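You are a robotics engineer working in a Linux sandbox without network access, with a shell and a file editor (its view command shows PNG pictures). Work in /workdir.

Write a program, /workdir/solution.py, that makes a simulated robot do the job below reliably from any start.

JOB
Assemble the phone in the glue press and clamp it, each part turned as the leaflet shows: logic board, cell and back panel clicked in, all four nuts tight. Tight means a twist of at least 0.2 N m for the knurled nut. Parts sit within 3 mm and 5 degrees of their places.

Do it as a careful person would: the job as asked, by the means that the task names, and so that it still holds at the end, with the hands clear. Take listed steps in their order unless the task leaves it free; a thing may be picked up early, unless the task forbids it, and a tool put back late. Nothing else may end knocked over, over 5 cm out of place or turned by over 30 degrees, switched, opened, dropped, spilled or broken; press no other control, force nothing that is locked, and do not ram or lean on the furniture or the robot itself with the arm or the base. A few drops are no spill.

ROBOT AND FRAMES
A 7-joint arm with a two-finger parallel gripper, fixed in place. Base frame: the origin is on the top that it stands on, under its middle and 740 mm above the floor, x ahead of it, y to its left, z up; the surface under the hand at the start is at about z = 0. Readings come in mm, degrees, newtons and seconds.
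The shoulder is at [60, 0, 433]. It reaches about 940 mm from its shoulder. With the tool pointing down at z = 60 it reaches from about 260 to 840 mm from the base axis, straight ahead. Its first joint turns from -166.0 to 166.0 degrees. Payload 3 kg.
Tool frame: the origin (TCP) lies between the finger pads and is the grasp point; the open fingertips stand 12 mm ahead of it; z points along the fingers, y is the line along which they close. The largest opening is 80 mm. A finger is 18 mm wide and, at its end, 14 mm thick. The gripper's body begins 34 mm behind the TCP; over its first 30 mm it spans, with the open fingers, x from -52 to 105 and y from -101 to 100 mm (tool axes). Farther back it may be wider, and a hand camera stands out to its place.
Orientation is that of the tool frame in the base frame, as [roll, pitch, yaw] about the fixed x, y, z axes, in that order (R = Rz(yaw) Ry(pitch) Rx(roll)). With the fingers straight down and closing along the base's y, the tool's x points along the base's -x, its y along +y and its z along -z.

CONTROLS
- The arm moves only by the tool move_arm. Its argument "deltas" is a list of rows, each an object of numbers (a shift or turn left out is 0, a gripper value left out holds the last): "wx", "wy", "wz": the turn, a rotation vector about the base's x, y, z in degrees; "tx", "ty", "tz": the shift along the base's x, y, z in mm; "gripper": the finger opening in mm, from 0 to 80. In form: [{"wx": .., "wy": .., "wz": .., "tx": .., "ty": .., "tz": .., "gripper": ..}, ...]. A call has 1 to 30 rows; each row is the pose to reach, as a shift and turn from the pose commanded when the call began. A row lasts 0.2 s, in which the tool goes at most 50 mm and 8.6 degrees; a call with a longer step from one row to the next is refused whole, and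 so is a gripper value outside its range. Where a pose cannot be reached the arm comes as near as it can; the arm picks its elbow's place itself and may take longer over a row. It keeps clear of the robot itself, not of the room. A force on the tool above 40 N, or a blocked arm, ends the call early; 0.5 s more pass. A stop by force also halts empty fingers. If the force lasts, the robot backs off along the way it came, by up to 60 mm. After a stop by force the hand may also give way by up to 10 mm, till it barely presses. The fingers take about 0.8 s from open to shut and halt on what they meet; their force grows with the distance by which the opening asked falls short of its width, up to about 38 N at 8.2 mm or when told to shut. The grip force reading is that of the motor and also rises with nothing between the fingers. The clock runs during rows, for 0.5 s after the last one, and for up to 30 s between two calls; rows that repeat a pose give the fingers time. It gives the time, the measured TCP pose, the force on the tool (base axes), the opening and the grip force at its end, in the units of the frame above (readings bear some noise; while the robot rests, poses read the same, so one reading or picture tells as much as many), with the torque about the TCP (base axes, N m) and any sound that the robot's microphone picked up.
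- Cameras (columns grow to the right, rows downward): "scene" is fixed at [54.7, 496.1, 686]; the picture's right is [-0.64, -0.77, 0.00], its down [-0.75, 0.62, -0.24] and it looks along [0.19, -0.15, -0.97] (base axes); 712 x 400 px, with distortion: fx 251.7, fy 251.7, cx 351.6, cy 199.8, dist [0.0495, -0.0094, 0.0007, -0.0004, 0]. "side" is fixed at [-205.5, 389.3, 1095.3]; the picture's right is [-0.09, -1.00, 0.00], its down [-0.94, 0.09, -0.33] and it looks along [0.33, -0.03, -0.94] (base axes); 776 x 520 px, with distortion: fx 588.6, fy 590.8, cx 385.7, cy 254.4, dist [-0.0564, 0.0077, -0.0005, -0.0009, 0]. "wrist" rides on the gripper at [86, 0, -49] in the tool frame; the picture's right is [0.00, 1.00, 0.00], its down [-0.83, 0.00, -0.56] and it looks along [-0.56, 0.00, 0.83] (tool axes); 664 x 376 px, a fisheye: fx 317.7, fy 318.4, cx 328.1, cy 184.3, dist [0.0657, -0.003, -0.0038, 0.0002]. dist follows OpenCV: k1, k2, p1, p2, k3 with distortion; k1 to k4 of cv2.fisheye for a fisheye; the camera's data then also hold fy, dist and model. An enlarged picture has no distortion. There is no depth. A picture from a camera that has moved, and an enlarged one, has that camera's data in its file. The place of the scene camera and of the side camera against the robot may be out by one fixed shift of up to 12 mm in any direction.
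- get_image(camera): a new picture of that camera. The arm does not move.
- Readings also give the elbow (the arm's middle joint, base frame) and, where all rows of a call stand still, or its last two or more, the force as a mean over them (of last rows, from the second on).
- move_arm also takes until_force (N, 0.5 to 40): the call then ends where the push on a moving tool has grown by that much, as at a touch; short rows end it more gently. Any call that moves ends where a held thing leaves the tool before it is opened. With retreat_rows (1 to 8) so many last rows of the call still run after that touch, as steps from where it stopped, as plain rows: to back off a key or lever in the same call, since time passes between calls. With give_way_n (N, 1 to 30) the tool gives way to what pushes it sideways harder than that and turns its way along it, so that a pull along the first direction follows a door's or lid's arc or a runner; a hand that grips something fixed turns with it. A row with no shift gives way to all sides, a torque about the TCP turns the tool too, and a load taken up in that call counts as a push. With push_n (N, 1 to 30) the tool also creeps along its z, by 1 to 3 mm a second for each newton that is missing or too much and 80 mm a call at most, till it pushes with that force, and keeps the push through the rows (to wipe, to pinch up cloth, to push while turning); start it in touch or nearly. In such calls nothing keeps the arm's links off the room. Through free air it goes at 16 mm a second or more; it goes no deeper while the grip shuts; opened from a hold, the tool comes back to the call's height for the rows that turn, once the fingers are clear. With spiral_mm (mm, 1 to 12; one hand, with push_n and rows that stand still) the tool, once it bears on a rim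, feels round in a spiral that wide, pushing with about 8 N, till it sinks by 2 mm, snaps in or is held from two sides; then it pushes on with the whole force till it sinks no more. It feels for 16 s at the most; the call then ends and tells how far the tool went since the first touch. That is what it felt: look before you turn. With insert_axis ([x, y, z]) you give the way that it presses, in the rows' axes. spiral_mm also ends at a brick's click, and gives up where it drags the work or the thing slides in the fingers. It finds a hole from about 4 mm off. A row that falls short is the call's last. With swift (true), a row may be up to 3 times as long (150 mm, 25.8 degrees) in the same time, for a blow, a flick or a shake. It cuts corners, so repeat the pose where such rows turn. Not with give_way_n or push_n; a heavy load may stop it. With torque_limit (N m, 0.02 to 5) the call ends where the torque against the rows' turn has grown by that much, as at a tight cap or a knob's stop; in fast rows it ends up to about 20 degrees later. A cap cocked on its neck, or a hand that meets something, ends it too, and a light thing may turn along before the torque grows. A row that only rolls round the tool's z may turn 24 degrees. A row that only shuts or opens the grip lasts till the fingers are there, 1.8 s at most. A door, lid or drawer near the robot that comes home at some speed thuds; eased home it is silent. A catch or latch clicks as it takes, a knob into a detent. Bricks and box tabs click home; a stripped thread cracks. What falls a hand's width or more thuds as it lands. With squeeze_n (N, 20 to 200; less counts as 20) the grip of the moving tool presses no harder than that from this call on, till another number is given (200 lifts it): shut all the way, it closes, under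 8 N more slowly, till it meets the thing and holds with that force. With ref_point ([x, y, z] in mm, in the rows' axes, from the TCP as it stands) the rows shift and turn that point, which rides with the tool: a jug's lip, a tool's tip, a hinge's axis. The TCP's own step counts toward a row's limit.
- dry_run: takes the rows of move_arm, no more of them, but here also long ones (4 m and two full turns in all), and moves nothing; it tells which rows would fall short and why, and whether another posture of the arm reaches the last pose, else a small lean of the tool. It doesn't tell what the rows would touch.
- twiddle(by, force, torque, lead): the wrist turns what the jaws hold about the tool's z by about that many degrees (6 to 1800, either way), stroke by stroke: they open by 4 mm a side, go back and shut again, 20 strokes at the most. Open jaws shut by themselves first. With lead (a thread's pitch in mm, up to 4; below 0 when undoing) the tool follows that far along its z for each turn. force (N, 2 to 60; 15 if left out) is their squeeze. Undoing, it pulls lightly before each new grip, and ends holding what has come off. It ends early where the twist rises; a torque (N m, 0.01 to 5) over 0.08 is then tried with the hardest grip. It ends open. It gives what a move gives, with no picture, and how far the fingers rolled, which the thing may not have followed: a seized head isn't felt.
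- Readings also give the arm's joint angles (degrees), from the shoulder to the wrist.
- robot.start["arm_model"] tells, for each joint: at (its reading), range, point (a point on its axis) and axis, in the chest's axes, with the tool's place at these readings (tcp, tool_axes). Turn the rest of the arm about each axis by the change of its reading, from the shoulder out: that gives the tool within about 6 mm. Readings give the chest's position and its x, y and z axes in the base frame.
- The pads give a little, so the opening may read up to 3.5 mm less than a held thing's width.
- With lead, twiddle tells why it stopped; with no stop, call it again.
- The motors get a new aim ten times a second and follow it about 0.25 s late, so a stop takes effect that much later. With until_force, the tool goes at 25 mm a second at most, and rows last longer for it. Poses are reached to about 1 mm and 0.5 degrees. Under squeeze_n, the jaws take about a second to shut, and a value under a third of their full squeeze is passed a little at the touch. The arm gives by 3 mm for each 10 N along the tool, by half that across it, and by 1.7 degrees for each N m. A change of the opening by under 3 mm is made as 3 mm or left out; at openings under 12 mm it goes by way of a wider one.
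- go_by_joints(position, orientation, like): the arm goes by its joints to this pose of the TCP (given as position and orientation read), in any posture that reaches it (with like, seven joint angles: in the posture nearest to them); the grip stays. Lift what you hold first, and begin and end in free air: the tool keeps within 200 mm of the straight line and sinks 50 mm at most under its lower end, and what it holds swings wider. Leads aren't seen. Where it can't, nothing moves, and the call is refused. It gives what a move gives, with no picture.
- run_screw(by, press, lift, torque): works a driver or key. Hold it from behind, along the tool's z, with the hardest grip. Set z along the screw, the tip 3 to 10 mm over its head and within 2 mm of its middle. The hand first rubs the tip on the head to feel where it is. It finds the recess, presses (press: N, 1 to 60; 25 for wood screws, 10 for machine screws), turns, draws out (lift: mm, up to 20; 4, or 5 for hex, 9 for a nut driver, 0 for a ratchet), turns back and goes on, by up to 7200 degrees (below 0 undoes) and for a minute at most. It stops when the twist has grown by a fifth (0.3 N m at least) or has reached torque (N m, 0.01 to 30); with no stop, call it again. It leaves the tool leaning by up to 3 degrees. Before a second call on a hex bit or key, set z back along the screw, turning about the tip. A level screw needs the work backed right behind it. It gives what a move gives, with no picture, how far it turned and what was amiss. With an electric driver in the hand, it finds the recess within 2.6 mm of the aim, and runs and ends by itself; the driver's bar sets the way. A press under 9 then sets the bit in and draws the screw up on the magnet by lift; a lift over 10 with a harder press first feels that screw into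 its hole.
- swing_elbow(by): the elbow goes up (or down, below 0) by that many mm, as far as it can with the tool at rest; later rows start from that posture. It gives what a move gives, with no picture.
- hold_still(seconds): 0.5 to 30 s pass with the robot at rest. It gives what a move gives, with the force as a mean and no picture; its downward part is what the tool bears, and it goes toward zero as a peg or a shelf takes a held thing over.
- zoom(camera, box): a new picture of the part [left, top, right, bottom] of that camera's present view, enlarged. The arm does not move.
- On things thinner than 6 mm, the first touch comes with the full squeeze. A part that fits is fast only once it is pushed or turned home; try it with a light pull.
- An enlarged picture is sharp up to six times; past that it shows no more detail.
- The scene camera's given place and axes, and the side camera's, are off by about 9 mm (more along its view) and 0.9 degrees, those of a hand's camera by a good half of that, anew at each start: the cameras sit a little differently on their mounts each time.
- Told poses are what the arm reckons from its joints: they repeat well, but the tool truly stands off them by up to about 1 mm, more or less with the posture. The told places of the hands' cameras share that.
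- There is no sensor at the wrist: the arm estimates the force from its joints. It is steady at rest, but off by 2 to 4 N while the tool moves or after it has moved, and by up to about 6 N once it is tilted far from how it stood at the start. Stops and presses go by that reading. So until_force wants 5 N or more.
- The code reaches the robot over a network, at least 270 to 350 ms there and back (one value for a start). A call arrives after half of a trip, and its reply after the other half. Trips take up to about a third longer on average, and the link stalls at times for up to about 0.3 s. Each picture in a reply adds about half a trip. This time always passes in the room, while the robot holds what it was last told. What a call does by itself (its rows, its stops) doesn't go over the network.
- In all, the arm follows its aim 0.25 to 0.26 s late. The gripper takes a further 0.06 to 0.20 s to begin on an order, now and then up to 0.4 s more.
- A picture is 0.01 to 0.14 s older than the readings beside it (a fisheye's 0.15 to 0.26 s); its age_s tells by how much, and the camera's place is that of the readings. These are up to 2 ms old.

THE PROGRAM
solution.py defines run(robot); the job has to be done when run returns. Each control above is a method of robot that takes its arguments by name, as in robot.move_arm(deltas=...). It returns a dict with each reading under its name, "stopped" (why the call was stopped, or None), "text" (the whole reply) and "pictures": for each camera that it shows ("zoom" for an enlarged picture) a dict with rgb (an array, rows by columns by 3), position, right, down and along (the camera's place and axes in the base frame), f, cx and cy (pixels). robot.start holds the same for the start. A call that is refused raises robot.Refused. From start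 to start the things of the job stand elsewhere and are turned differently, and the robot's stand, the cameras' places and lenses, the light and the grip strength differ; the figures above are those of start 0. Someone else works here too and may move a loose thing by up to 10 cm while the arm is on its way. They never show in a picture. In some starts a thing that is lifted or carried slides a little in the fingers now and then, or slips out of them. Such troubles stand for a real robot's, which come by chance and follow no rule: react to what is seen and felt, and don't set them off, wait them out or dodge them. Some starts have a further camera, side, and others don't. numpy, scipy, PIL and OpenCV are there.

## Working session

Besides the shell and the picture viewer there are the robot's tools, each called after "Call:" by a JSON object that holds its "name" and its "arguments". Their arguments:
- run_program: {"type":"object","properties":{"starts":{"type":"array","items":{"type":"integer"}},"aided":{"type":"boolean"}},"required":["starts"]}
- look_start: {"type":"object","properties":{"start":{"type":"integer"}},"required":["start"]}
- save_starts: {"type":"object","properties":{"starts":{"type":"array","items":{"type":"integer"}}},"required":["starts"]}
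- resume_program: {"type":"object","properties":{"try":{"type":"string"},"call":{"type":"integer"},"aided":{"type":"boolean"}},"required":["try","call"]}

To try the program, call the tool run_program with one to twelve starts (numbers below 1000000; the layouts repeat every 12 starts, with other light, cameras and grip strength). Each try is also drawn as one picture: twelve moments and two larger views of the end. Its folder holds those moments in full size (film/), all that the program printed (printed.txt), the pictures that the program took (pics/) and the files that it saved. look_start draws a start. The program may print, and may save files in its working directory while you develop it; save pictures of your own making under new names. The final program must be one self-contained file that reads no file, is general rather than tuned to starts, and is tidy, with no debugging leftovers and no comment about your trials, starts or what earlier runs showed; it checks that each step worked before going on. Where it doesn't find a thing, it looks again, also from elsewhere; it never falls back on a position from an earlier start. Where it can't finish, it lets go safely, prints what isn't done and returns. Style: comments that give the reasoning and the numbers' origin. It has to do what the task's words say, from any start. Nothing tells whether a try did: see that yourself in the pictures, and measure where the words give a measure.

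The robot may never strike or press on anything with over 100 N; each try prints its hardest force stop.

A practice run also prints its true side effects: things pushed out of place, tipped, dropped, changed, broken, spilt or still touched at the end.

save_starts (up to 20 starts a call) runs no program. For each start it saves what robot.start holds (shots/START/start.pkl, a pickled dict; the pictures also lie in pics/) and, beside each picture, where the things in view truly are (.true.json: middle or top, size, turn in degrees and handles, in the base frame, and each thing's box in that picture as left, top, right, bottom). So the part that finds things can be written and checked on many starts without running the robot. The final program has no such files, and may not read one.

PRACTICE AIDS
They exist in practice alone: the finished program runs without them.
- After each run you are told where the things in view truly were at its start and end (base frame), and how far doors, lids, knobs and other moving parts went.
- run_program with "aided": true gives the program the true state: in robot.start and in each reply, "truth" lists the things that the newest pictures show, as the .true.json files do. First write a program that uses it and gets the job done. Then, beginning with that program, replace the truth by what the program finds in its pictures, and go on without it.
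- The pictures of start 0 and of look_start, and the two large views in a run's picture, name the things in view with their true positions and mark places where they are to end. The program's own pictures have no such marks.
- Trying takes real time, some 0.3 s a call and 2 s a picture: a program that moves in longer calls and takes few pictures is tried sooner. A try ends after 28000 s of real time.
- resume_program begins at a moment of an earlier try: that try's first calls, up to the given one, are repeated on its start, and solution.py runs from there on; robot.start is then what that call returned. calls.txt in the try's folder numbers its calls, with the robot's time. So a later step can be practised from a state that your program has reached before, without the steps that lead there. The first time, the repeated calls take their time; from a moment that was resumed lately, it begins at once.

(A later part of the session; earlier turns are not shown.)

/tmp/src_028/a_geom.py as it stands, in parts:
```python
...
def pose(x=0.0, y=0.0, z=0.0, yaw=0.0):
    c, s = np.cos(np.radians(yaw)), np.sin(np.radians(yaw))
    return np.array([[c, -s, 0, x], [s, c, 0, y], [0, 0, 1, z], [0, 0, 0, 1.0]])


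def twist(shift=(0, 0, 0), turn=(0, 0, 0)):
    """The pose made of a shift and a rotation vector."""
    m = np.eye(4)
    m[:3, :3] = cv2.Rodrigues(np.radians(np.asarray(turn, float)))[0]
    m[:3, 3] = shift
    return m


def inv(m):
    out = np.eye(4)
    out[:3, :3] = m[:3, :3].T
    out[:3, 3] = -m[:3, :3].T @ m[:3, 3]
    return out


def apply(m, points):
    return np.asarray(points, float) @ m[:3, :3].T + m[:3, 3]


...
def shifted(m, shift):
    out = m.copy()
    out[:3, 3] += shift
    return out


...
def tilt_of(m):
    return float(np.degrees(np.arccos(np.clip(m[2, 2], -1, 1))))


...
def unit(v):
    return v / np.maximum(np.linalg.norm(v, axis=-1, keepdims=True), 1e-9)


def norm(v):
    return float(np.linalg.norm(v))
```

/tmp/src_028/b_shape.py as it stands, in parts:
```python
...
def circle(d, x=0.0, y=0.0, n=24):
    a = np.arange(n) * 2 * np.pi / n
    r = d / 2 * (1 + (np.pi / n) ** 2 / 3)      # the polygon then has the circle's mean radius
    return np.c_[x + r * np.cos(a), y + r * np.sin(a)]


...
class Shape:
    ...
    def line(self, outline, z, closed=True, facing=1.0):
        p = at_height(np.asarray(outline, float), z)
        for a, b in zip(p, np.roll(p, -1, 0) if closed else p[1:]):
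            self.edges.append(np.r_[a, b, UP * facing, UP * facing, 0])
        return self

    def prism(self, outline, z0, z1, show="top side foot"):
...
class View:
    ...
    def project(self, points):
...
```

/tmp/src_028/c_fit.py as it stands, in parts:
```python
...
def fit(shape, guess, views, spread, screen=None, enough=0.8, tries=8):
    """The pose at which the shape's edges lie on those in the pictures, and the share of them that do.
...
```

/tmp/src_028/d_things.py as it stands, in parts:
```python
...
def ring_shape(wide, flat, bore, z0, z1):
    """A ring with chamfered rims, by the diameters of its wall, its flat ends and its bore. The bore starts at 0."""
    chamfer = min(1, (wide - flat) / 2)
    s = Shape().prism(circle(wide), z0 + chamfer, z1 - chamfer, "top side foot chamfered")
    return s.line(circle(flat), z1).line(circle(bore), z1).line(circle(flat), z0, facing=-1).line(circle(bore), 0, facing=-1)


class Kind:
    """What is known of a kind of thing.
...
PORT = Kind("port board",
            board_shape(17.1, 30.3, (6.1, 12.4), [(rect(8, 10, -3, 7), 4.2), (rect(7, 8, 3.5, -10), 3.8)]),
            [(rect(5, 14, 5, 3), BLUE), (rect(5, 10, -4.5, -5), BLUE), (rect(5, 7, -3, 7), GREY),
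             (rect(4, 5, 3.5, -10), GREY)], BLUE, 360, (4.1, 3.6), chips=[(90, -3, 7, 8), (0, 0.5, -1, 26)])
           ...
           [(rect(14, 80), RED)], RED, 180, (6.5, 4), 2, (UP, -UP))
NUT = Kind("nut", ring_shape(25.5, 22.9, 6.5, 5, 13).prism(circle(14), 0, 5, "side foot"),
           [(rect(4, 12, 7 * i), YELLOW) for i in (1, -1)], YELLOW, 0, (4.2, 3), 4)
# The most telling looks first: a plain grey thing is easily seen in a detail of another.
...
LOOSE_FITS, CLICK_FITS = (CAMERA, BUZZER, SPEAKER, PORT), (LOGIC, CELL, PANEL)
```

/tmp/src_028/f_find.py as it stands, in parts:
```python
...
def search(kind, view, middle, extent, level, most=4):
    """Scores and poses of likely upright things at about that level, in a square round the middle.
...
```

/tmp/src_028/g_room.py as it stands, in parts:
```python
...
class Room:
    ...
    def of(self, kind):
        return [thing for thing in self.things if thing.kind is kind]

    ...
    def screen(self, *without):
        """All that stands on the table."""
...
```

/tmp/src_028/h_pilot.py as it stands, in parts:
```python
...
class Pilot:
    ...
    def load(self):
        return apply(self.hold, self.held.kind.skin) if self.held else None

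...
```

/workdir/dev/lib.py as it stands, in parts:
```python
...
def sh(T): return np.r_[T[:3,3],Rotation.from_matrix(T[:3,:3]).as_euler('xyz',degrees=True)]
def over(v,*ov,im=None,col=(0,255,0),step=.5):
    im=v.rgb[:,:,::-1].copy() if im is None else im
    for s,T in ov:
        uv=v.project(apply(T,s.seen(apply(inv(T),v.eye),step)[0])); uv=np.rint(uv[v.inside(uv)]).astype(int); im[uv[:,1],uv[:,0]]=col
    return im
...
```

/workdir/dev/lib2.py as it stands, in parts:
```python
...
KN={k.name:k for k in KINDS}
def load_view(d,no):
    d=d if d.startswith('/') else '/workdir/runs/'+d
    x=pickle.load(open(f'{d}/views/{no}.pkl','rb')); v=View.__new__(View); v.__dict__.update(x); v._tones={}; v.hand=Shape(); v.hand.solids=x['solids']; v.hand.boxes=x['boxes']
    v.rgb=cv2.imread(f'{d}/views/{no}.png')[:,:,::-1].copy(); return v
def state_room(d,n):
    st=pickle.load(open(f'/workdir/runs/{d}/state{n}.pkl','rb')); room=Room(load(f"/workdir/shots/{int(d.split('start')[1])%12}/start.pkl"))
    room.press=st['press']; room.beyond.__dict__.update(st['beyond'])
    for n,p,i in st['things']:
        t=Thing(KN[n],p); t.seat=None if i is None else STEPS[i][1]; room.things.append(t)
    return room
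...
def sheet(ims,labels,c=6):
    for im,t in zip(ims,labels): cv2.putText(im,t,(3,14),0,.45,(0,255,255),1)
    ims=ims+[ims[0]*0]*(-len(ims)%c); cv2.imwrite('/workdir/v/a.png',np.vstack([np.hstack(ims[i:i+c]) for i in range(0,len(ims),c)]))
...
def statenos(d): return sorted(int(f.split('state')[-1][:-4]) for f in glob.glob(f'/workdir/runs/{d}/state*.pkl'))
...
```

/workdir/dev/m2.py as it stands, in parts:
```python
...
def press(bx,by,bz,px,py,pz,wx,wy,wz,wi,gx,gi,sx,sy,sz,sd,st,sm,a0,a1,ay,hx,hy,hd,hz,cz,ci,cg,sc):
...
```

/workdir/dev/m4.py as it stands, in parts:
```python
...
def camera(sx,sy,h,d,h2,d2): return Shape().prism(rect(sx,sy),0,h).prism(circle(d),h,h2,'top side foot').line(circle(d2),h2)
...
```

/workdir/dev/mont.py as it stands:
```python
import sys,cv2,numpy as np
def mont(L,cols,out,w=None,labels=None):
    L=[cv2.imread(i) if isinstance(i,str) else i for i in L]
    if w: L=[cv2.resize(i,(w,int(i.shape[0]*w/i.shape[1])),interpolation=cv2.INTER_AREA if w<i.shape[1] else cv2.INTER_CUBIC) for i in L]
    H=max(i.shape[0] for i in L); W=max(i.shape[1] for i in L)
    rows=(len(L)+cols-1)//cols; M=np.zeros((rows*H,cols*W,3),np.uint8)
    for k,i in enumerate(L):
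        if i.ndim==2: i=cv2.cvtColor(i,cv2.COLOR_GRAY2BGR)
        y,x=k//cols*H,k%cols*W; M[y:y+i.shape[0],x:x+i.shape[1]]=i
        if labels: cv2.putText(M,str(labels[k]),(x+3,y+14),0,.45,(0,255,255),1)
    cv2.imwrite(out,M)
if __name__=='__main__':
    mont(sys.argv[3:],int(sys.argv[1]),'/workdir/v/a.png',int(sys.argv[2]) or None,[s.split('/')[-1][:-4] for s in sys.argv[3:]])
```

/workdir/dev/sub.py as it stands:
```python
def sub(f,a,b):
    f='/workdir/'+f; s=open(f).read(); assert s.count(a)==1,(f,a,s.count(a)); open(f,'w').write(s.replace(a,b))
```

```bash
cd /workdir && awk '$1>=630 && $1<=720' runs/028_start47/log.txt | cut -c1-210 | head -70
```

```text
 630   1158  settle -> False [-0.01  0.06  0.28] [0.1  0.02 0.09] 
 631   1161  . move_arm  along as the tool got  [439.1 180.   73.2] [-0.7  1.4  0.6] gap 24.50
 632   1162  release [  0.22   0.8    0.38  -0.07   0.04 -70.01]
 635   1165 inspect -> [635] [-0.1   1.01  0.52  0.04 -0.54 -3.88] sup[0.82]/1 sure 0.82 
 635   1165 == done nut in its place real 1676 cpu 196
 635   1165 take nut
 635   1165  way_to_take -> cost 10.9 lean 34 drop 0.0 q [  44   37    2  157   52   23 -199] w 25.65 [ -1.   1.  24. 180.  35. 150.] 
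 638   1171  measure -> True [638] [ 182.71  142.39    1.      0.01   -0.15 -139.02] sup[0.66, 0.6, 0.57]/21 sure 0.66  
 640   1174  measure -> True [638, 640] [ 182.65  142.02    0.92   -0.35   -0.41 -139.02] sup[0.64, 0.64, 0.71]/21 sure 0.64  
 643   1184  settle -> False [-0.15  0.26  0.2 ] [-0.03  0.06 -0.04] 
 645   1188  grasp -> gap 23.90 25.65 37.00 
 645   1188 put
 645   1188  way_to_put -> cost 4.8 lean 35 drop 0.0 q [   8   36    0  127    2   52 -179] 
 649   1193  measure_hold -> True [649] [-1.31  1.13  0.05  1.58  2.62  0.04] sup[0.61, 0.69]/2 sure 0.00
 650   1193  measure_press -> True [647, 650] [ 446.38  119.87    0.09 -134.85] sup[0.79]/1 sure 0.00 
 652   1200  settle -> False [-0.07 -0.04  0.05] [ 0.06 -0.22  0.03] 
 653   1201  . move_arm  along as the tool got  [453.3  59.7  83.3] [ 0.3  2.1 -0.8] gap 23.90
 654   1202  . move_arm  along as the tool got  [453.4  59.7  83.3] [-0.2  2.3 -0.4] gap 23.90
 655   1204  way_to_put -> cost 5.4 lean 38 drop 0.0 q [   8   38    0  124    2   56 -179] 
 657   1205  measure_hold -> True [657] [-0.11  0.55 -0.02  0.11  0.06  0.  ] sup[0.63, 0.69]/2 sure 0.00
 658   1205  measure_press -> True [647, 658] [ 446.26  119.83   -0.11 -134.87] sup[0.79]/1 sure 0.00 
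 666   1218  settle -> False [0.12 0.04 0.23] [-0.   -0.24  0.04] 
 667   1220  . move_arm  along as the tool got  [453.3  60.   83.1] [-0.6 -0.9 -0.3] gap 23.90
 668   1221  . move_arm  along as the tool got  [453.4  60.   83.1] [ 0.5 -0.2 -0.4] gap 23.90
 669   1223  way_to_put -> cost 5.4 lean 38 drop 0.0 q [   8   38    0  124    2   56 -179] 
 671   1224  measure_hold -> True [671] [ 0.81 -0.25 -0.26 -1.33 -2.5   0.03] sup[0.61, 0.7]/2 sure 0.00
 672   1224  measure_press -> True [647, 672] [ 446.29  119.74   -0.2  -134.91] sup[0.79]/1 sure 0.00 
 676   1231  settle -> False [ 0.12 -0.08  0.05] [-0.12 -0.02  0.08] 
 677   1233  . move_arm  along as the tool got  [452.3  60.   83. ] [1.7 0.6 0.3] gap 23.90
 678   1234  . move_arm  along as the tool got  [452.3  60.   83. ] [ 1.2  0.7 -0.3] gap 23.90
 679   1236  way_to_put -> cost 4.9 lean 35 drop 0.0 q [   8   36    0  127    2   52 -179] 
 681   1237  measure_hold -> True [681] [-7.09  4.87 -0.83 -0.06  0.13 -0.  ] sup[0.47, 0.62]/2 sure 0.00
 681   1237  way_to_put -> cost 4.9 lean 35 drop 0.0 q [   8   36    0  128    2   52 -179] 
 683   1240  measure_hold -> True [683] [ 0.27 -0.14  0.43 -0.14 -0.46  0.  ] sup[0.72]/1 sure 0.00
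 684   1240  measure_press -> True [647, 684] [ 446.3   119.85   -0.09 -134.85] sup[0.8]/1 sure 0.00 
 688   1246  settle -> False [0.05 0.1  0.1 ] [ 0.16 -0.21  0.06] 
 689   1248  . move_arm  along as the tool got  [444.1  60.7  78.9] [-0.2  1.4 -1.6] gap 23.90
 690   1250  . move_arm  along as the tool got  [444.1  60.6  78.9] [ 0.1  1.4 -1.5] gap 23.90
 690   1250  release [-0.4  -0.1   2.63 -0.01  0.26 -9.94]
 693   1253 inspect -> [693] None sup[0.17]/1 sure 0.04 
 697   1258 measure_press -> True [695, 697] [ 445.9   119.21   -0.18 -134.96] sup[0.94]/1 sure 0.00 
 697   1258 inspect -> [695, 697] None sup[0.2, 0.23]/2 sure 0.06 
 699   1262 seek nut [452.3   59.11  51.52]
 703   1265  locate -> [701, 703] [452.  59.  58.] [452.  61.  35.] t46 merit 0.00 TRUE [506 113  58] t0 y171 [6s]
 707   1276  leads [705, 707]
 707   1276   locate -> [705, 707] [500. -47.  16.] [503. -55.   7.] t180 merit 0.53 TRUE [506 113  58] t0 y171 [5s]
 707   1276   locate -> [705, 707] [362. 133.  16.] [374. 128.  34.] t0 merit -0.00 TRUE [506 113  58] t0 y171 [6s]
 707   1276  leads -> [[503.0, -55.0, 7.0]] [16s]
 711   1297  locate -> [709, 711] [503. -55.   7.] [503. -54.   8.] t180 merit 0.70 TRUE [506 113  58] t0 y171 [5s]
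 711   1297 seek -> FOUND [503. -54.   8.] 180 TRUE [506 113  58] t0 y171 sup[0.71, 0.72, 0.74]/104 sure 0.00 [30s]
 711   1297 take nut
 711   1297  way_to_take -> NONE w 0  
 711   1297  way_to_take -> cost 29.5 lean 16 drop 0.0 q [ 13  49 -17 141  -9 -22  44] w 25.65 [   1.    0.   -4.    0.  -16. -110.] 
 715   1312  measure -> True [715] [502.79 -53.93  14.11 179.69  -0.21  38.06] sup[0.77, 0.7, 0.72]/3 sure 0.77 TRUE [506 113  58] t0 y171 
 717   1314  measure -> True [715, 717] [502.65 -53.82  14.11 179.48  -0.37  38.06] sup[0.7, 0.66, 0.62]/3 sure 0.70 TRUE [506 113  58] t0 y171 
 720   1320  settle -> False [-0.15 -0.2   0.07] [-0.08  0.18  0.14] 
```

```bash
cd /workdir && awk '$1>=585 && $1<=740' runs/028_start46/log.txt | cut -c1-200 | head -100
```

```text
 586   1100  measure_hold -> True [586] [ 0.45 -0.44  0.48 -0.75 -1.63  0.01] sup[0.69, 0.72]/2 sure 0.00
 587   1100  measure_press -> True [560, 587] [ 450.79 -231.63    0.83 -179.99] sup[0.93]/1 sure 0.00 
 597   1116  settle -> False [ 0.58 -0.97 -0.12] [ 0.06 -0.18 -0.11] 
 598   1118  . move_arm  along as the tool got  [ 490.  -186.9   81.7] [-0.7  0.9 -2.1] gap 24.30
 599   1119  . move_arm  along as the tool got  [ 489.6 -186.7   81.6] [-1.1  1.4 -1.3] gap 24.30
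 600   1121  way_to_put -> cost 0.4 lean 5 drop 0.0 q [-23  34   0 136  -1  15  -2] 
 602   1122  measure_hold -> True [602] [ 0.91  0.14  0.22 -0.38 -1.42  0.  ] sup[0.71]/1 sure 0.00
 603   1122  measure_press -> True [560, 603] [ 450.94 -231.67    0.51 -179.95] sup[0.88]/1 sure 0.00 
 611   1134  settle -> False [ 0.2   0.01 -0.1 ] [ 0.03  0.11 -0.15] 
 612   1135  . move_arm  along as the tool got  [ 490.2 -184.7   81.2] [ 0.3  0.2 -1. ] gap 24.30
 613   1137  . move_arm  along as the tool got  [ 490.4 -184.8   81.2] [ 0.6  1.4 -2.1] gap 24.30
 614   1138  way_to_put -> cost 0.3 lean 3 drop 0.0 q [-23  34   0 136   0  13  -3] 
 616   1139  measure_hold -> True [616] [-0.06 -0.21  0.14 -0.68 -2.19  0.01] sup[0.67, 0.69]/2 sure 0.00
 617   1139  measure_press -> True [560, 617] [ 451.14 -231.74    0.47 -179.94] sup[0.78]/1 sure 0.00 
 619   1144  settle -> False [-0.06 -0.07 -0.15] [-0.14 -0.05 -0.16] 
 620   1146  . move_arm  along as the tool got  [ 488.1 -185.4   81.1] [-0.6  1.8 -1.8] gap 24.30
 621   1147  . move_arm  along as the tool got  [ 488.1 -185.7   80.6] [ 0.9  1.7 -2.3] gap 24.10
 622   1149  way_to_put -> cost 0.1 lean 1 drop 0.0 q [-23  34   0 138   0   9 -13] 
 624   1150  measure_hold -> True [624] [-0.31  0.09 -0.35 -1.36 -3.73  0.04] sup[0.52, 0.67]/2 sure 0.00
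 625   1150  measure_press -> True [560, 625] [ 451.05 -231.77    0.41 -179.94] sup[0.89]/1 sure 0.00 
 627   1155  settle -> False [-0.07  0.13  0.03] [-0.    0.08  0.23] 
 628   1157  . move_arm  along as the tool got  [ 488.3 -185.5   81. ] [-1.   1.4  1.6] gap 24.10
 629   1158  . move_arm  along as the tool got  [ 488.4 -185.5   81. ] [-0.8  0.6 -2. ] gap 24.10
 630   1160  way_to_put -> cost 0.3 lean 3 drop 0.0 q [ -23   34    0  136    1   13 -174] 
 632   1164  measure_hold -> True [632] [ 0.31  0.62 -0.15 -0.67 -0.7   0.  ] sup[0.71]/1 sure 0.00
 633   1164  measure_press -> True [560, 633] [ 450.79 -231.63    0.68 -179.96] sup[0.85]/1 sure 0.00 
 643   1179  settle -> False [ 0.05  0.67 -0.16] [-0.08  0.2  -0.26] 
 644   1181  . move_arm  along as the tool got  [ 490.4 -183.8   80.9] [-1.4 -0.2 -1.2] gap 24.10
 645   1182  . move_arm  along as the tool got  [ 490.2 -183.5   80.9] [-0.1  0.2 -1.1] gap 24.10
 646   1184  way_to_put -> cost 0.3 lean 4 drop 0.0 q [-23  34   0 141   0   1  -4] 
 648   1189  measure_hold -> True [648] [-0.27 -0.93  0.32  0.    0.09  0.  ] sup[0.67, 0.59]/2 sure 0.00
 649   1189  measure_press -> True [560, 649] [ 451.21 -231.91    0.11 -179.92] sup[0.84]/1 sure 0.00 
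 659   1206  settle -> False [ 0.3  -0.33 -0.17] [-0.11 -0.3  -0.11] 
 660   1207  . move_arm  along as the tool got  [ 486.7 -186.8   80.8] [-1.4  0.3 -0.2] gap 24.10
 661   1209  . move_arm  along as the tool got  [ 486.8 -186.9   80.8] [-1.9  1.5 -2.8] gap 24.10
 662   1210 ! put raised Trouble('it does not go into its seat')
 663   1212 put
 663   1212  way_to_put -> cost 0.3 lean 4 drop 0.0 q [ -23   34    0  136    2   14 -176] 
 667   1219  measure_hold -> True [667] [ 0.27  0.89 -0.02 -0.17 -0.1   0.  ] sup[0.72]/1 sure 0.00
 668   1219  measure_press -> True [665, 668] [ 450.01 -231.25    0.6  -179.95] sup[0.9]/1 sure 0.00 
 674   1229  settle -> False [0.12 0.27 0.02] [-0.21  0.09  0.23] 
 675   1231  . move_arm  along as the tool got  [ 489.8 -185.6   73.8] [-1.  3.  0.] gap 24.10
 676   1232  release [ -0.29   0.41   0.52  -0.22   0.05 170.23]
 679   1235 inspect -> [679] [-1.47  0.93  0.76 -0.07  0.01  0.35] sup[0.77]/1 sure 0.77 
 679   1235 == done nut in its place real 1790 cpu 170
 679   1235 take nut
 679   1235  way_to_take -> cost 2.0 lean 0 drop 0.0 q [ -12   40    0  154    0  -14 -124] w 25.65 [  0.   0.  21. 180.   0. 110.] 
 682   1241  measure -> True [682] [ 394.62  -63.75    1.29   -0.03   -0.03 -177.58] sup[0.54, 0.73, 0.73]/21 sure 0.73  
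 684   1245  measure -> True [682, 684] [ 394.52  -63.98    1.11   -0.03   -0.16 -177.58] sup[0.71, 0.72, 0.74]/21 sure 0.72  
 687   1254  settle -> False [ 0.05 -0.04  0.29] [ 0.3   0.08 -0.02] 
 689   1258  grasp -> gap 24.80 25.65 29.20 
 689   1258 put
 689   1258  way_to_put -> cost 0.0 lean 0 drop 0.0 q [-38  33   0 142   0   5  -8] 
 693   1264  measure_hold -> True [693] [ 0.7   0.69  0.32 -0.54  0.05 -0.  ] sup[0.75]/1 sure 0.00
 694   1264  measure_press -> True [691, 694] [ 449.93 -231.18    0.49 -179.95] sup[0.94]/1 sure 0.00 
 700   1273  settle -> False [ 0.15 -0.04 -0.25] [-0.16  0.12 -0.13] 
 701   1275  . move_arm  along as the tool got  [ 411.9 -278.6   73.5] [ 0.1  0.4 -0.2] gap 24.80
 702   1277  . move_arm  along as the tool got  [ 411.9 -278.6   73.5] [0.1 0.4 0.3] gap 24.80
 702   1277  release [   0.3    -0.3     0.65   -0.04    0.19 -140.13]
 705   1280 inspect -> [705] [ 0.74 -0.61  0.75 -0.24 -0.21 -1.77] sup[0.83]/1 sure 0.83 
 705   1280 == done nut in its place real 1854 cpu 177
 705   1280 tighten
 705   1280  way_to_turn -> cost 2.0 lean 0 drop 0.0 q [-33  38   0 130   0  12 -78] 23 
```

```bash
cd /workdir && cat dev/lib.py; cat > dev/t20.py <<'E'
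exec(open('/workdir/dev/lib2.py').read())
ims=[];lab=[]
for d,ns in (('028_start47',[649,657,671,681]),('028_start46',[586,602,616,624,667,693])):
    for n in ns:
        v=load_view(d,n); ims.append(cv2.resize(v.rgb[:,:,::-1],(340,340))); lab.append(f'{d[-2:]}/{n}')
sheet(ims,lab,4)
E
python3 dev/t20.py
```

```text
import sys,pickle,glob,time,json
sys.path.insert(0,'/workdir/dev')
for _f in sorted(glob.glob('/workdir/src/*.py')): exec(compile(open(_f).read(),_f,'exec'))
from mont import mont
from scipy.optimize import least_squares
np.set_printoptions(precision=2,suppress=True,linewidth=170)
def load(f): return pickle.load(open(sorted(glob.glob(f))[-1],'rb'))
def sh(T): return np.r_[T[:3,3],Rotation.from_matrix(T[:3,:3]).as_euler('xyz',degrees=True)]
def over(v,*ov,im=None,col=(0,255,0),step=.5):
    im=v.rgb[:,:,::-1].copy() if im is None else im
    for s,T in ov:
        uv=v.project(apply(T,s.seen(apply(inv(T),v.eye),step)[0])); uv=np.rint(uv[v.inside(uv)]).astype(int); im[uv[:,1],uv[:,0]]=col
    return im
TN={'chassis':'phone chassis','camera':'rear camera','buzzer':'buzzer motor','speaker':'ringer speaker','port board':'port board','logic board':'logic board','cell':'pouch cell','back panel':'back panel','pressure plate':'pressure plate','bar':'clamp bar','sleeve':'stop sleeve','nut':'knurled nut'}
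def truth(layout,kind):
    out={}
    for f in glob.glob(f'/workdir/shots/{layout%12}/pics/*.true.json'):
        for t in json.load(open(f))['things']:
            if t['name']==TN[kind.name]: out[tuple(t['centre'])]=pose(*t['centre'][:2],t['foot_top_z'][0],t['yaw'])
    return [out[k] for k in sorted(out)]
def mkview(d):
    if isinstance(d,list): return [mkview(x) for x in d]
    if not isinstance(d,dict): return d
    v=View.__new__(View); v.__dict__.update(d); v._tones={}; v.hand=Shape(); v.hand.solids=d.get('solids',[]); v.hand.boxes=d.get('boxes',np.tile([[-1e4]*3,[1e4]*3],(len(v.hand.solids),1,1))); return v
def survey(n): return {k:mkview(x) for k,x in load(f'/workdir/runs/*_start{n}/survey.pkl').items()}
def mkroom(n):
    S=survey(n); room=Room(load(f'/workdir/shots/{n}/start.pkl')); P=S['P']; P=pose(*P[:2,3],0,yaw_of(P))
    if n in(2,9): P=pose(450,-230,0,180)
    room.press=P; v=S['leaf']; v.camera=v.told@S['fix']; L=S['Lf'] if n in(0,2,9) else fit(LEAFLET,S['Lf'],[v]+S['scan'],(6,6,.5,.2,.2,1.5),stand_shape())[0]; room.set_leaflet(L,4); room.leaf=L
    old=load(f'/tmp/sight_all.pkl')[n]
    for k in KINDS:
        L=[T for s,T in old['nut'][:4]] if k is NUT else [shifted(T,-UP*.0) for T in truth(n,k)]
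        for T in L:
            if k is NUT and tilt_of(T)<24: T=pose(*T[:2,3],8*(T[2,3]>4),0)
            if k.period: T=pose(*T[:2,3],16,yaw_of(T))
            room.things.append(Thing(k,T))
    return room
```

View /workdir/v/a.png

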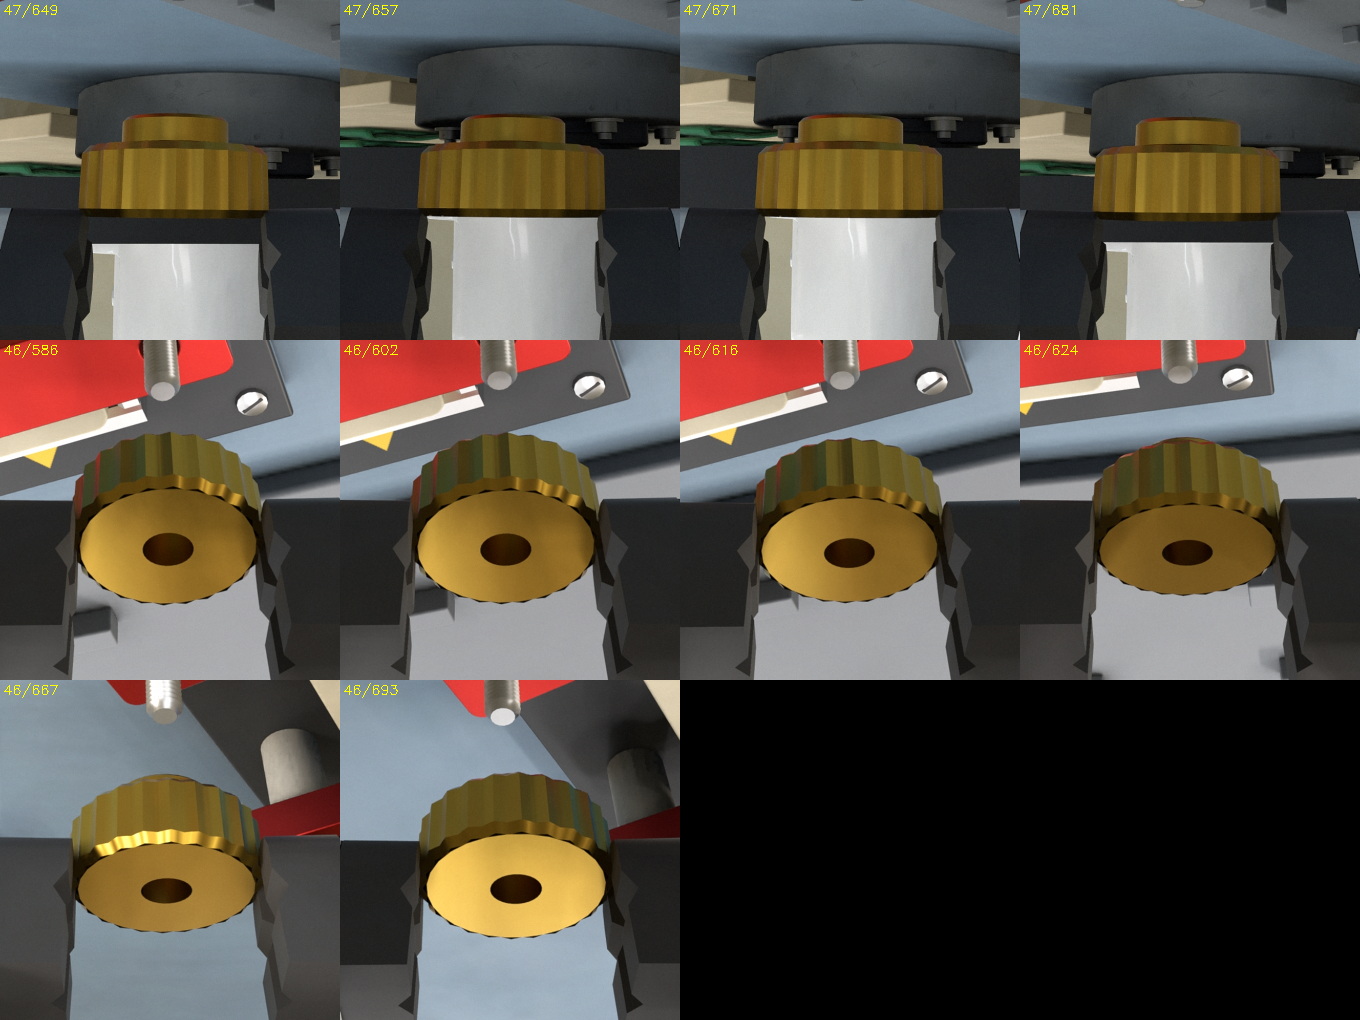

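```bash
cd /workdir && cat > dev/t21.py <<'E'
# first measure_hold after each grasp: change in tool axes, per kind; jams per put
import re,glob,numpy as np,collections
np.set_printoptions(precision=2,suppress=True,linewidth=170)
import sys
R=collections.defaultdict(list); J=collections.defaultdict(list)
for d in sorted(glob.glob(f'/workdir/runs/{sys.argv[1]}*')):
    kind=None; first=False; n=0
    for l in open(d+'/log.txt'):
        b=l[12:].strip()
        if b.startswith('take ') and 'raised' not in b: kind=b[5:]
        if b.startswith('grasp ->'): first=True; n=0
        if b.startswith('settle') and not first: n+=1
        m=re.match(r'measure_hold -> True \[(\d+)\] \[(.*?)\] sup\[(.*?)\]',b)
        if m and first: first=False; R[kind].append(np.r_[np.array(m[2].split(),float),max(map(float,m[3].split(',')))])
        if b.startswith('release'): J[kind].append(n)
for k in R:
    a=np.array(R[k]); print(f'{k:15s}',len(a),'med|xy|',np.median(np.hypot(a[:,0],a[:,1])).round(2),'med',np.median(a,0),'mad',1.48*np.median(np.abs(a-np.median(a,0)),0),'tries',np.bincount(J[k]))
E
python3 dev/t21.py 028; grep -h -A0 "inspect" runs/028_start4[0-3]/log.txt | tail -30 | cut -c1-120; python3 - <<'E'
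import pickle
v=pickle.load(open('/workdir/runs/028_start47/views/649.pkl','rb'))
print([t for t in v['truth'] if 'nut' in t['name']])
E
```

```text
chassis         12 med|xy| 1.09 med [-0.1  -1.04  0.31 -0.01 -0.01 -0.03  0.94] mad [0.36 0.45 0.3  0.07 0.07 0.17 0.03] tries [ 2 12]
camera          12 med|xy| 0.72 med [-0.31  0.26 -0.07 -0.3  -0.01  0.58  0.79] mad [0.52 0.45 0.11 0.29 0.39 0.41 0.04] tries [ 0 12]
buzzer          12 med|xy| 0.69 med [-0.24  0.44  0.15 -0.3  -0.02 -0.1   0.84] mad [0.41 0.5  0.24 1.04 0.21 0.67 0.03] tries [ 0 12]
speaker         12 med|xy| 0.73 med [-0.37 -0.03  0.12 -0.4   0.05 -0.28  0.84] mad [0.66 0.37 0.11 0.46 0.39 0.24 0.05] tries [ 0 12]
port board      13 med|xy| 0.48 med [-0.24  0.07  0.18 -0.2   0.42  0.9   0.63] mad [0.31 0.3  0.12 0.33 0.77 1.39 0.06] tries [ 1 12]
logic board     12 med|xy| 0.62 med [-0.21  0.12  0.01 -0.03 -0.01  0.14  0.71] mad [0.36 0.41 0.31 0.23 0.77 0.36 0.04] tries [ 0 12]
cell            12 med|xy| 1.42 med [-0.58 -0.07  0.25  0.06 -0.01  0.11  0.86] mad [0.98 1.02 0.38 0.25 0.21 0.15 0.1 ] tries [ 0 12]
back panel      13 med|xy| 0.73 med [ 0.06 -0.72  0.33 -0.08  0.   -0.01  0.79] mad [0.25 0.87 0.18 0.19 0.13 0.19 0.1 ] tries [ 0 10  1  1]
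pressure plate  12 med|xy| 1.05 med [-0.1  -0.77 -0.08  0.04  0.07  0.07  0.82] mad [0.43 0.61 0.22 0.05 0.2  0.24 0.1 ] tries [ 0 12]
sleeve          48 med|xy| 0.79 med [-0.12  0.07  0.27  0.02  0.01  0.    0.85] mad [0.71 0.51 0.23 0.24 0.29 0.   0.06] tries [ 0 46  2]
bar             24 med|xy| 0.75 med [-0.17  0.52  0.15 -0.01 -0.1   0.11  0.94] mad [0.41 0.53 0.37 0.27 0.36 0.33 0.05] tries [ 0 24]
nut             49 med|xy| 1.1 med [-0.03 -0.24  0.27 -0.02  0.13  0.    0.72] mad [0.99 0.96 0.19 0.52 0.61 0.   0.04] tries [ 2 47  0  0  1  0  0  0  0  1]
--
 244    464 inspect -> [244] [ 0.06 -1.62  1.72 -0.8  -0.52 -0.21] sup[0.72]/1 sure 0.70 
--
 282    538 inspect -> [282] [ 0.05  0.99 -0.49  2.3   0.74  0.87] sup[0.68]/1 sure 0.66 
--
 352    676 inspect -> [352] [ 0.72 -0.34  0.36 -1.   -0.3   0.56] sup[0.94]/1 sure 0.93 
--
 494    924 inspect -> [494] [-0.48  0.18  1.63 -0.42 -0.1   0.22] sup[0.85]/1 sure 0.85 
--
 536    993 inspect -> [536] [-0.35 -0.19  0.11 -0.3   0.28 -0.38] sup[0.83]/1 sure 0.83 
--
 570   1052 inspect -> [570] [ 0.35  0.8   1.76  3.72 -0.51  3.02] sup[0.71]/1 sure 0.70 
--
 592   1091 inspect -> [592] [ 0.47 -0.1   1.43 -0.04 -0.15  4.58] sup[0.82]/1 sure 0.80 
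--
 615   1134 inspect -> [615] [-0.39  0.08  1.07 -0.12  0.01  2.01] sup[0.86]/1 sure 0.84 
--
 637   1171 inspect -> [637] [ 0.07  0.4   1.31  3.56 -0.05  2.72] sup[0.73]/1 sure 0.70 
--
 667   1216 inspect -> [667] [ 0.1  -0.01 -0.23 -0.11 -0.58  0.  ] sup[0.91]/1 sure 0.91 
--
 702   1268 inspect -> [702] [-0.21  0.5  -0.96  0.57 -0.85 -0.19] sup[0.88]/1 sure 0.88 
--
 736   1327 inspect -> [736] [-1.37  0.97  0.96  0.06 -0.01 -3.36] sup[0.77]/1 sure 0.77 
--
 763   1382 inspect -> [763] [-1.52 -0.58  1.22 -0.24  0.28 -1.76] sup[0.78]/1 sure 0.78 
--
 793   1432 inspect -> [793] [-0.02 -0.42  0.99 -1.21 -0.04 -2.54] sup[0.79]/1 sure 0.79 
--
 825   1490 inspect -> [825] [ 0.96 -0.15  0.    0.18  0.19  0.61] sup[0.67]/1 sure 0.66 
[{'name': 'knurled nut', 'centre': [506.0, 113.0, 58.0], 'size': [26.0, 26.0, 13.0], 'yaw': 171.0, 'tilt': 0, 'foot_top_z': [51.0, 64.0]}]
```

```bash
cd /workdir && cat > dev/t22.py <<'E'
exec(open('/workdir/dev/lib2.py').read())
def held_fit(v,kind,pitch,at,spread=(3,1,3,1,5,1)):
    # nut upright-ish in tool frame
    g=v.tcp@twist(at,(0,-pitch,0))@twist(turn=(180,0,0))@twist((0,0,-9))
    return fit(kind.shape,g,[v],spread,None,.9,20)
ims=[]
for d,n,pitch in (('028_start46',693,0),('028_start47',657,-35),('028_start47',657,35)):
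    v=load_view(d,n); T,s=held_fit(v,NUT,pitch,(0,-.45,10 if pitch else 11.5))
    print(s,sh(inv(v.tcp)@T)); 
    im=over(v,(NUT.shape,T),step=.15); ims.append(im[100:560,100:560])
cv2.imwrite('v/a.png',cv2.resize(np.hstack(ims),None,fx=1.2,fy=1.2))
E
python3 dev/t22.py
```

```text
0.7546278834342957 [  1.21   0.6   20.15 179.82   0.11   0.21]
0.6994771957397461 [ 12.34   0.7   12.57 179.76  35.54  -0.03]
0.2825602889060974 [  5.29   0.46  14.77 178.55 -31.1    0.44]
```

View /workdir/v/a.png

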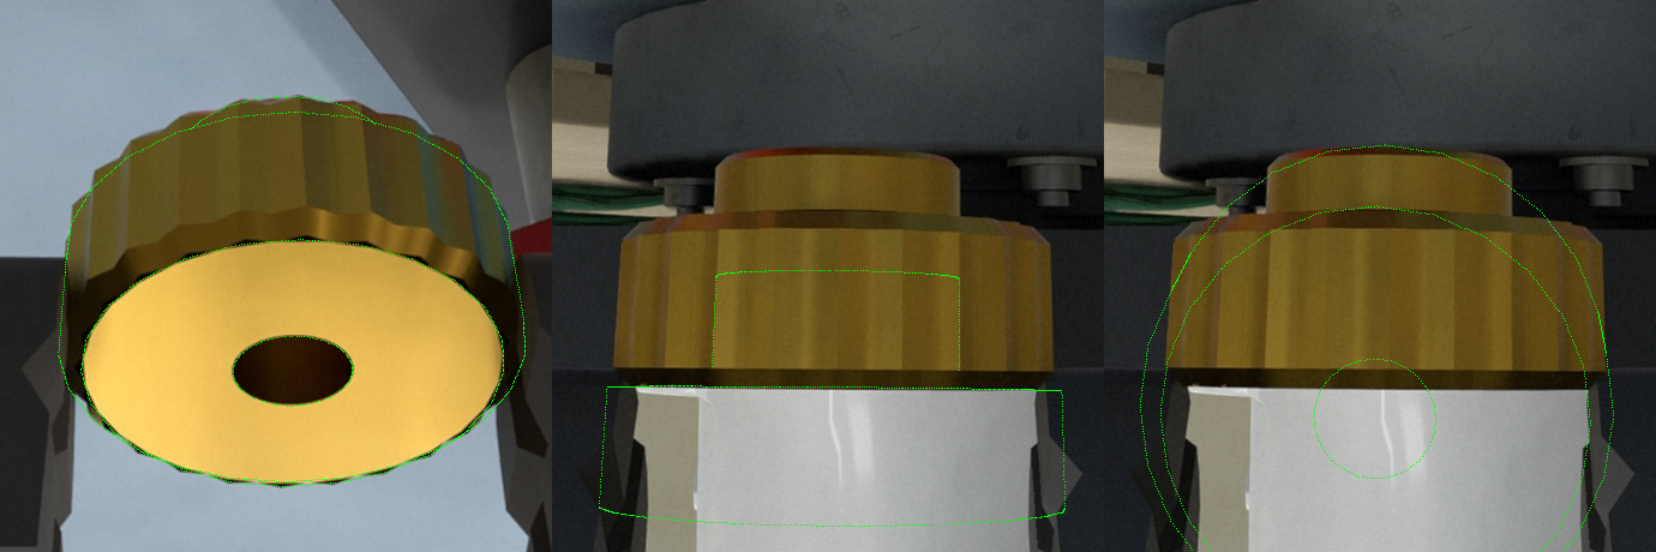

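```bash
cd /workdir && cat > dev/t23.py <<'E'
exec(open('/workdir/dev/lib2.py').read())
cases=[]
for d in sorted(glob.glob('/workdir/runs/028*')):
    dd=d.split('/')[-1]; kind=None
    for l in open(d+'/log.txt'):
        b=l[12:].strip()
        if b.startswith('take ') and 'raised' not in b: kind=b[5:]
        m=re.match(r'inspect -> \[(\d+)\] \[',b)
        if m and kind=='nut' and int(m[1]) in statenos(dd):
            room=state_room(dd,int(m[1])); v=load_view(dd,int(m[1]))
            t=min((t for t in room.of(NUT) if t.seat is not None),key=lambda t:norm(v.project(t.middle)-v.size/2))
            cases.append((dd,v,room.press@t.seat,room.screen(t)))
print(len(cases))
def model(w,flat,z0,ch=True):
    s=ring_shape(w,flat,6.5,z0,13)
    return s.prism(circle(14),.5,z0,"side foot chamfered").line(circle(13),0,facing=-1) if ch else s.prism(circle(14),0,z0,"side foot")
for name,s in [('old',model(25.5,22.9,5,False)),('z4',model(25.5,22.9,4)),('z4 25.7 23.2',model(25.7,23.2,4)),('z4 25.5 23.3',model(25.5,23.3,4)),('z4 25.3 22.9',model(25.3,22.9,4))]:
    R=[]
    for dd,v,seat,scr in cases:
        T,sup=fit(s,seat,[v],(1.5,1.5,.7,2,2,3),scr,.8,4)
        off=apply(T,(0,0,9))-apply(seat,(0,0,9)); R.append(np.r_[v.camera[:3,:3].T@off,off@unit(v.eye-seat[:3,3]),off[2],norm(off[:2]),tilt_of(T),sup])
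    print(name,np.median(R,0),np.std(R,0))
E
python3 dev/t23.py
```

```text
48
old [ 0.15 -0.51 -1.01  1.08  0.54  1.03  0.35  0.79] [0.24 0.25 0.56 0.58 0.36 0.57 0.28 0.05]
z4 [ 0.18 -0.35 -0.44  0.52  0.18  0.6   0.22  0.86] [0.24 0.23 0.35 0.37 0.23 0.36 0.39 0.05]
z4 25.7 23.2 [ 0.18 -0.12  0.52 -0.49 -0.52  0.37  0.4   0.86] [0.24 0.25 0.48 0.5  0.27 0.3  0.29 0.05]
z4 25.5 23.3 [ 0.17 -0.26 -0.15  0.16 -0.06  0.41  0.5   0.84] [0.24 0.24 0.6  0.62 0.43 0.38 0.3  0.04]
z4 25.3 22.9 [ 0.15 -0.43 -0.85  0.9   0.44  0.86  0.39  0.84] [0.23 0.22 0.42 0.43 0.3  0.44 0.56 0.05]
```

```bash
cd /workdir && python3 - <<'E'
exec(open('dev/sub.py').read())
sub('src/d_things.py','''NUT = Kind("nut", ring_shape(25.5, 22.9, 6.5, 5, 13).prism(circle(14), 0, 5, "side foot"),
''','''NUT = Kind("nut", ring_shape(25.6, 23, 6.5, 4, 13).prism(circle(14), 0.5, 4, "side foot chamfered")
           .line(circle(13), 0, facing=-1),
''')
E
cat > dev/t23.py <<'E'
exec(open('/workdir/dev/lib2.py').read())
import collections
cases=collections.defaultdict(list)
for d in sorted(glob.glob('/workdir/runs/028*')):
    dd=d.split('/')[-1]; kind=None; S=statenos(dd)
    for l in open(d+'/log.txt'):
        b=l[12:].strip()
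        if b.startswith('take ') and 'raised' not in b: kind=KN[b[5:]]
        m=re.match(r'inspect -> \[(\d+)\] \[',b)
        if m and max(S)>=int(m[1]):
            n=int(m[1]); room=state_room(dd,min(s for s in S if s>=n)); v=load_view(dd,n)
            t=min((t for t in room.of(kind) if t.seat is not None),key=lambda t:norm(v.project(t.middle)-v.size/2))
            cases[kind].append((dd,v,room.press@t.seat@pose(z=1.4*(kind in CLICK_FITS)),room.screen(t)))
for k in cases:
    R=[]
    for dd,v,seat,scr in cases[k]:
        T,sup=fit(k.shape,seat,[v],(1.5,1.5,3,2,2,3),scr,.8,4)
        off=apply(T,k.middle)-apply(seat,k.middle); R.append(np.r_[v.camera[:3,:3].T@off,100*off@unit(v.eye-seat[:3,3])/norm(v.eye-seat[:3,3]),off[2],norm(off[:2]),tilt_of(T),sup])
    R=np.array(R); print(f'{k.name:15s}',len(R),np.median(R,0),1.48*np.median(np.abs(R-np.median(R,0)),0))
E
python3 dev/t23.py
```

```text
chassis         12 [-0.11  0.15  0.39 -0.28 -0.24  0.47  0.09  1.  ] [0.53 0.3  0.19 0.11 0.09 0.15 0.04 0.  ]
camera          12 [ 0.04 -0.24 -1.35  0.98  1.12  0.92  1.89  0.8 ] [0.27 0.54 3.3  2.33 2.83 0.96 1.19 0.15]
buzzer          12 [-0.04 -0.33 -3.69  2.64  2.76  2.36  1.76  0.77] [0.33 0.33 2.46 1.98 1.63 1.69 1.25 0.06]
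speaker         12 [-0.08 -0.38 -5.65  3.95  4.3   3.47  2.37  0.77] [0.36 0.8  2.65 1.96 1.88 1.84 2.42 0.04]
port board      12 [-0.55 -0.46 -8.23  5.64  6.41  5.34  4.4   0.68] [0.4  0.4  1.54 1.13 1.39 1.18 0.92 0.04]
logic board     12 [-0.25  0.18  0.85 -0.62 -0.66  0.82  1.31  0.7 ] [0.27 0.08 0.56 0.46 0.45 0.15 0.49 0.03]
cell            12 [ 0.16 -0.22  0.18 -0.1  -0.34  0.61  0.99  0.93] [0.2  0.38 0.89 0.71 0.73 0.49 0.81 0.06]
back panel      12 [ 0.07 -0.3  -0.6   0.43  0.28  0.58  0.29  0.96] [0.35 0.29 0.47 0.35 0.23 0.29 0.11 0.02]
pressure plate  13 [ 0.27 -0.15 -0.13  0.08  0.19  0.66  0.14  0.93] [0.33 0.49 0.55 0.4  0.17 0.23 0.11 0.04]
sleeve          48 [-0.02  0.5  -1.36  0.89  1.25  0.62  0.95  0.8 ] [0.44 0.33 0.58 0.42 0.56 0.36 1.34 0.13]
bar             24 [ 0.36 -0.21  0.57 -0.51 -0.37  0.59  0.75  0.94] [0.42 0.24 0.5  0.36 0.41 0.27 0.49 0.04]
nut             48 [ 0.18 -0.25  0.03  0.01 -0.13  0.39  0.24  0.87] [0.21 0.22 0.31 0.24 0.24 0.23 0.22 0.04]
```

```bash
cd /workdir && awk '$1>=150 && $1<=200' runs/028_start40/log.txt | cut -c1-190 | head -40; grep -h "measure_hold" runs/028*/log.txt | awk '{print}' | python3 -c "
import sys,re
for l in sys.stdin:
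    m=re.search(r'\] \[(.*?)\] sup\[(.*?)\]',l)
    x=list(map(float,m[1].split()))
    if max(map(abs,x[:3]))>2.2 or max(map(abs,x[3:5]))>3: print(l[:130].rstrip())
"
```

```text
 153    310 . move_arm  along as the tool got  [ 349.  -221.7   34.9] [2.1 1.6 2.2] gap 0.00
 154    311 . move_arm  along as the tool got  [ 348.9 -221.6   34.9] [2.1 2.4 1.9] gap 0.00
 154    311 touch -> 22.24 
 155    313 stands_proud -> False 
 155    313 == done speaker in its place real 588 cpu 84
 155    313 take port board
 155    313  way_to_take -> cost 5.3 lean 1 drop 0.0 q [-26  52   0 106   1  22  42] w 17.10 [ -0.   0.  12. 180.   0. -90.] 
 159    322  measure -> True [159] [ 605.12 -265.72   13.92    7.51   -2.78 -158.83] sup[0.56, 0.66, 0.69]/13 sure 0.64  
 161    326  measure -> True [159, 161] [ 605.25 -264.93   16.08   -0.18   -0.08 -159.44] sup[0.71, 0.76, 0.74]/14 sure 0.73  
 164    336  settle -> False [ 0.23 -0.45 -0.28] [-0.04 -0.11  0.24] 
 166    340  grasp -> gap 16.30 17.10 33.40 
 166    340 put
 166    340  way_to_put -> cost 5.4 lean 0 drop 13.4 q [-40  38   0 149   0  -8  50] 
 170    344  measure_hold -> True [170] [-0.03 -4.73  4.44 -3.14  1.53  2.87] sup[0.35, 0.59]/2 sure 0.00
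 170    344  way_to_put -> NONE 
 170    344 set_aside
 170    344  way_to_put -> cost 0.3 lean 3 drop 0.0 q [-26  53   0 106  -8  20  54] 
 170    344  way_to_take -> cost 5.3 lean 0 drop 0.0 q [ -26   52    0  106    0   22 -137] w 17.10 [  0.   0.  12. 180.   0.  90.] [6s]
 174    362  . move_arm  along as the tool got  [ 607.6 -269.6   28.8] [-0.2  0.4  1.9] gap 16.30
 175    364  . move_arm  along as the tool got  [ 607.5 -269.4   28.8] [ 1.9 -0.4  3. ] gap 16.30
 175    364  release [-0.  0. -0.  0.  0. -0.]
 179    371 take port board
 179    371  way_to_take -> cost 5.3 lean 0 drop 0.0 q [ -26   51    0  106    0   22 -137] w 17.10 [  0.   0.  12. 180.   0.  90.] 
 182    381  measure -> True [182] [ 607.37 -269.64   16.73   -0.01    0.03 -161.87] sup[0.72, 0.81, 0.81]/14 sure 0.78  
 182    381  way_to_take -> cost 5.3 lean 0 drop 0.0 q [ -26   52    0  106    0   22 -134] w 17.10 [  0.   0.  12. 180.   0.  90.] [5s]
 185    391  measure -> True [182, 185] [ 607.36 -269.65   16.77   -0.06    0.06 -161.85] sup[0.54, 0.8, 0.8]/4 sure 0.78  
 187    394  measure -> True [182, 185, 187] [ 607.5  -269.59   17.06   -0.31   -0.03 -161.92] sup[0.5, 0.75, 0.72]/4 sure 0.74  
 190    402  settle -> False [-0.23  0.35  0.14] [-0.19 -0.09  0.22] 
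 192    406  grasp -> gap 16.30 17.10 34.40 
 192    406 put
 192    406  way_to_put -> cost 5.2 lean 0 drop 12.9 q [ -40   38    0  150    0   -8 -130] 
 196    410  measure_hold -> True [196] [ 1.03 -0.48  0.06 -0.2  -1.99  2.11] sup[0.6, 0.6]/2 sure 0.00
 197    410  measure_press -> True [194, 197] [ 399.43 -232.52    0.66 -179.97] sup[0.92]/1 sure 0.00 
 805   1451  measure_hold -> True [805] [ 0.65 -2.24  0.72 -0.02  0.53 -0.  ] sup[0.7]/1 sure 0.00
 170    344  measure_hold -> True [170] [-0.03 -4.73  4.44 -3.14  1.53  2.87] sup[0.35, 0.59]/2 sure 0.00
 126    249  measure_hold -> True [126] [-0.4   0.96  0.11 -4.71  0.41  0.55] sup[0.76]/1 sure 0.00
 626   1140  measure_hold -> True [626] [-3.93 -0.22  0.31  0.24  0.06  0.  ] sup[0.21, 0.6]/2 sure 0.00
 624   1150  measure_hold -> True [624] [-0.31  0.09 -0.35 -1.36 -3.73  0.04] sup[0.52, 0.67]/2 sure 0.00
 681   1237  measure_hold -> True [681] [-7.09  4.87 -0.83 -0.06  0.13 -0.  ] sup[0.47, 0.62]/2 sure 0.00
 761   1407  measure_hold -> True [761] [ 0.33  2.06  0.28  4.63 -1.52 -0.06] sup[0.41, 0.6]/2 sure 0.00
```

```bash
cd /workdir && cat > dev/t22.py <<'E'
exec(open('/workdir/dev/lib2.py').read())
ims=[]
for d,n,yaw,place in (('028_start40',170,0,pose(605.25,-264.93,16.08,-159.44)),):
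    v=load_view(d,n)
    hold=inv(twist((0,0,12),(0,0,0))@pose(yaw=-90)@twist(turn=(180,0,0)))
    hold=shifted(hold,(0,-.3,0))
    T=v.tcp@hold
    T1,s=fit(PORT.shape,T,[v],(.5,1,.25,1,1,1.5),None,.7,3); print(s,sh(inv(T)@T1))
    T2,s=fit(PORT.shape,T,[v],(2,2,2,3,3,3),None,.9,30); print(s,sh(inv(T)@T2))
    ims+=[over(v,(PORT.shape,X),step=.15)[100:560,100:560] for X in (T,T1,T2)]
cv2.imwrite('v/a.png',cv2.resize(np.hstack(ims),None,fx=1.15,fy=1.15))
E
python3 dev/t22.py
```

```text
0.6266632676124573 [-0.19  1.06  0.31 -0.01  1.11  2.47]
0.6904615163803101 [-0.59 -0.13  1.19 -0.67  0.1   0.39]
```

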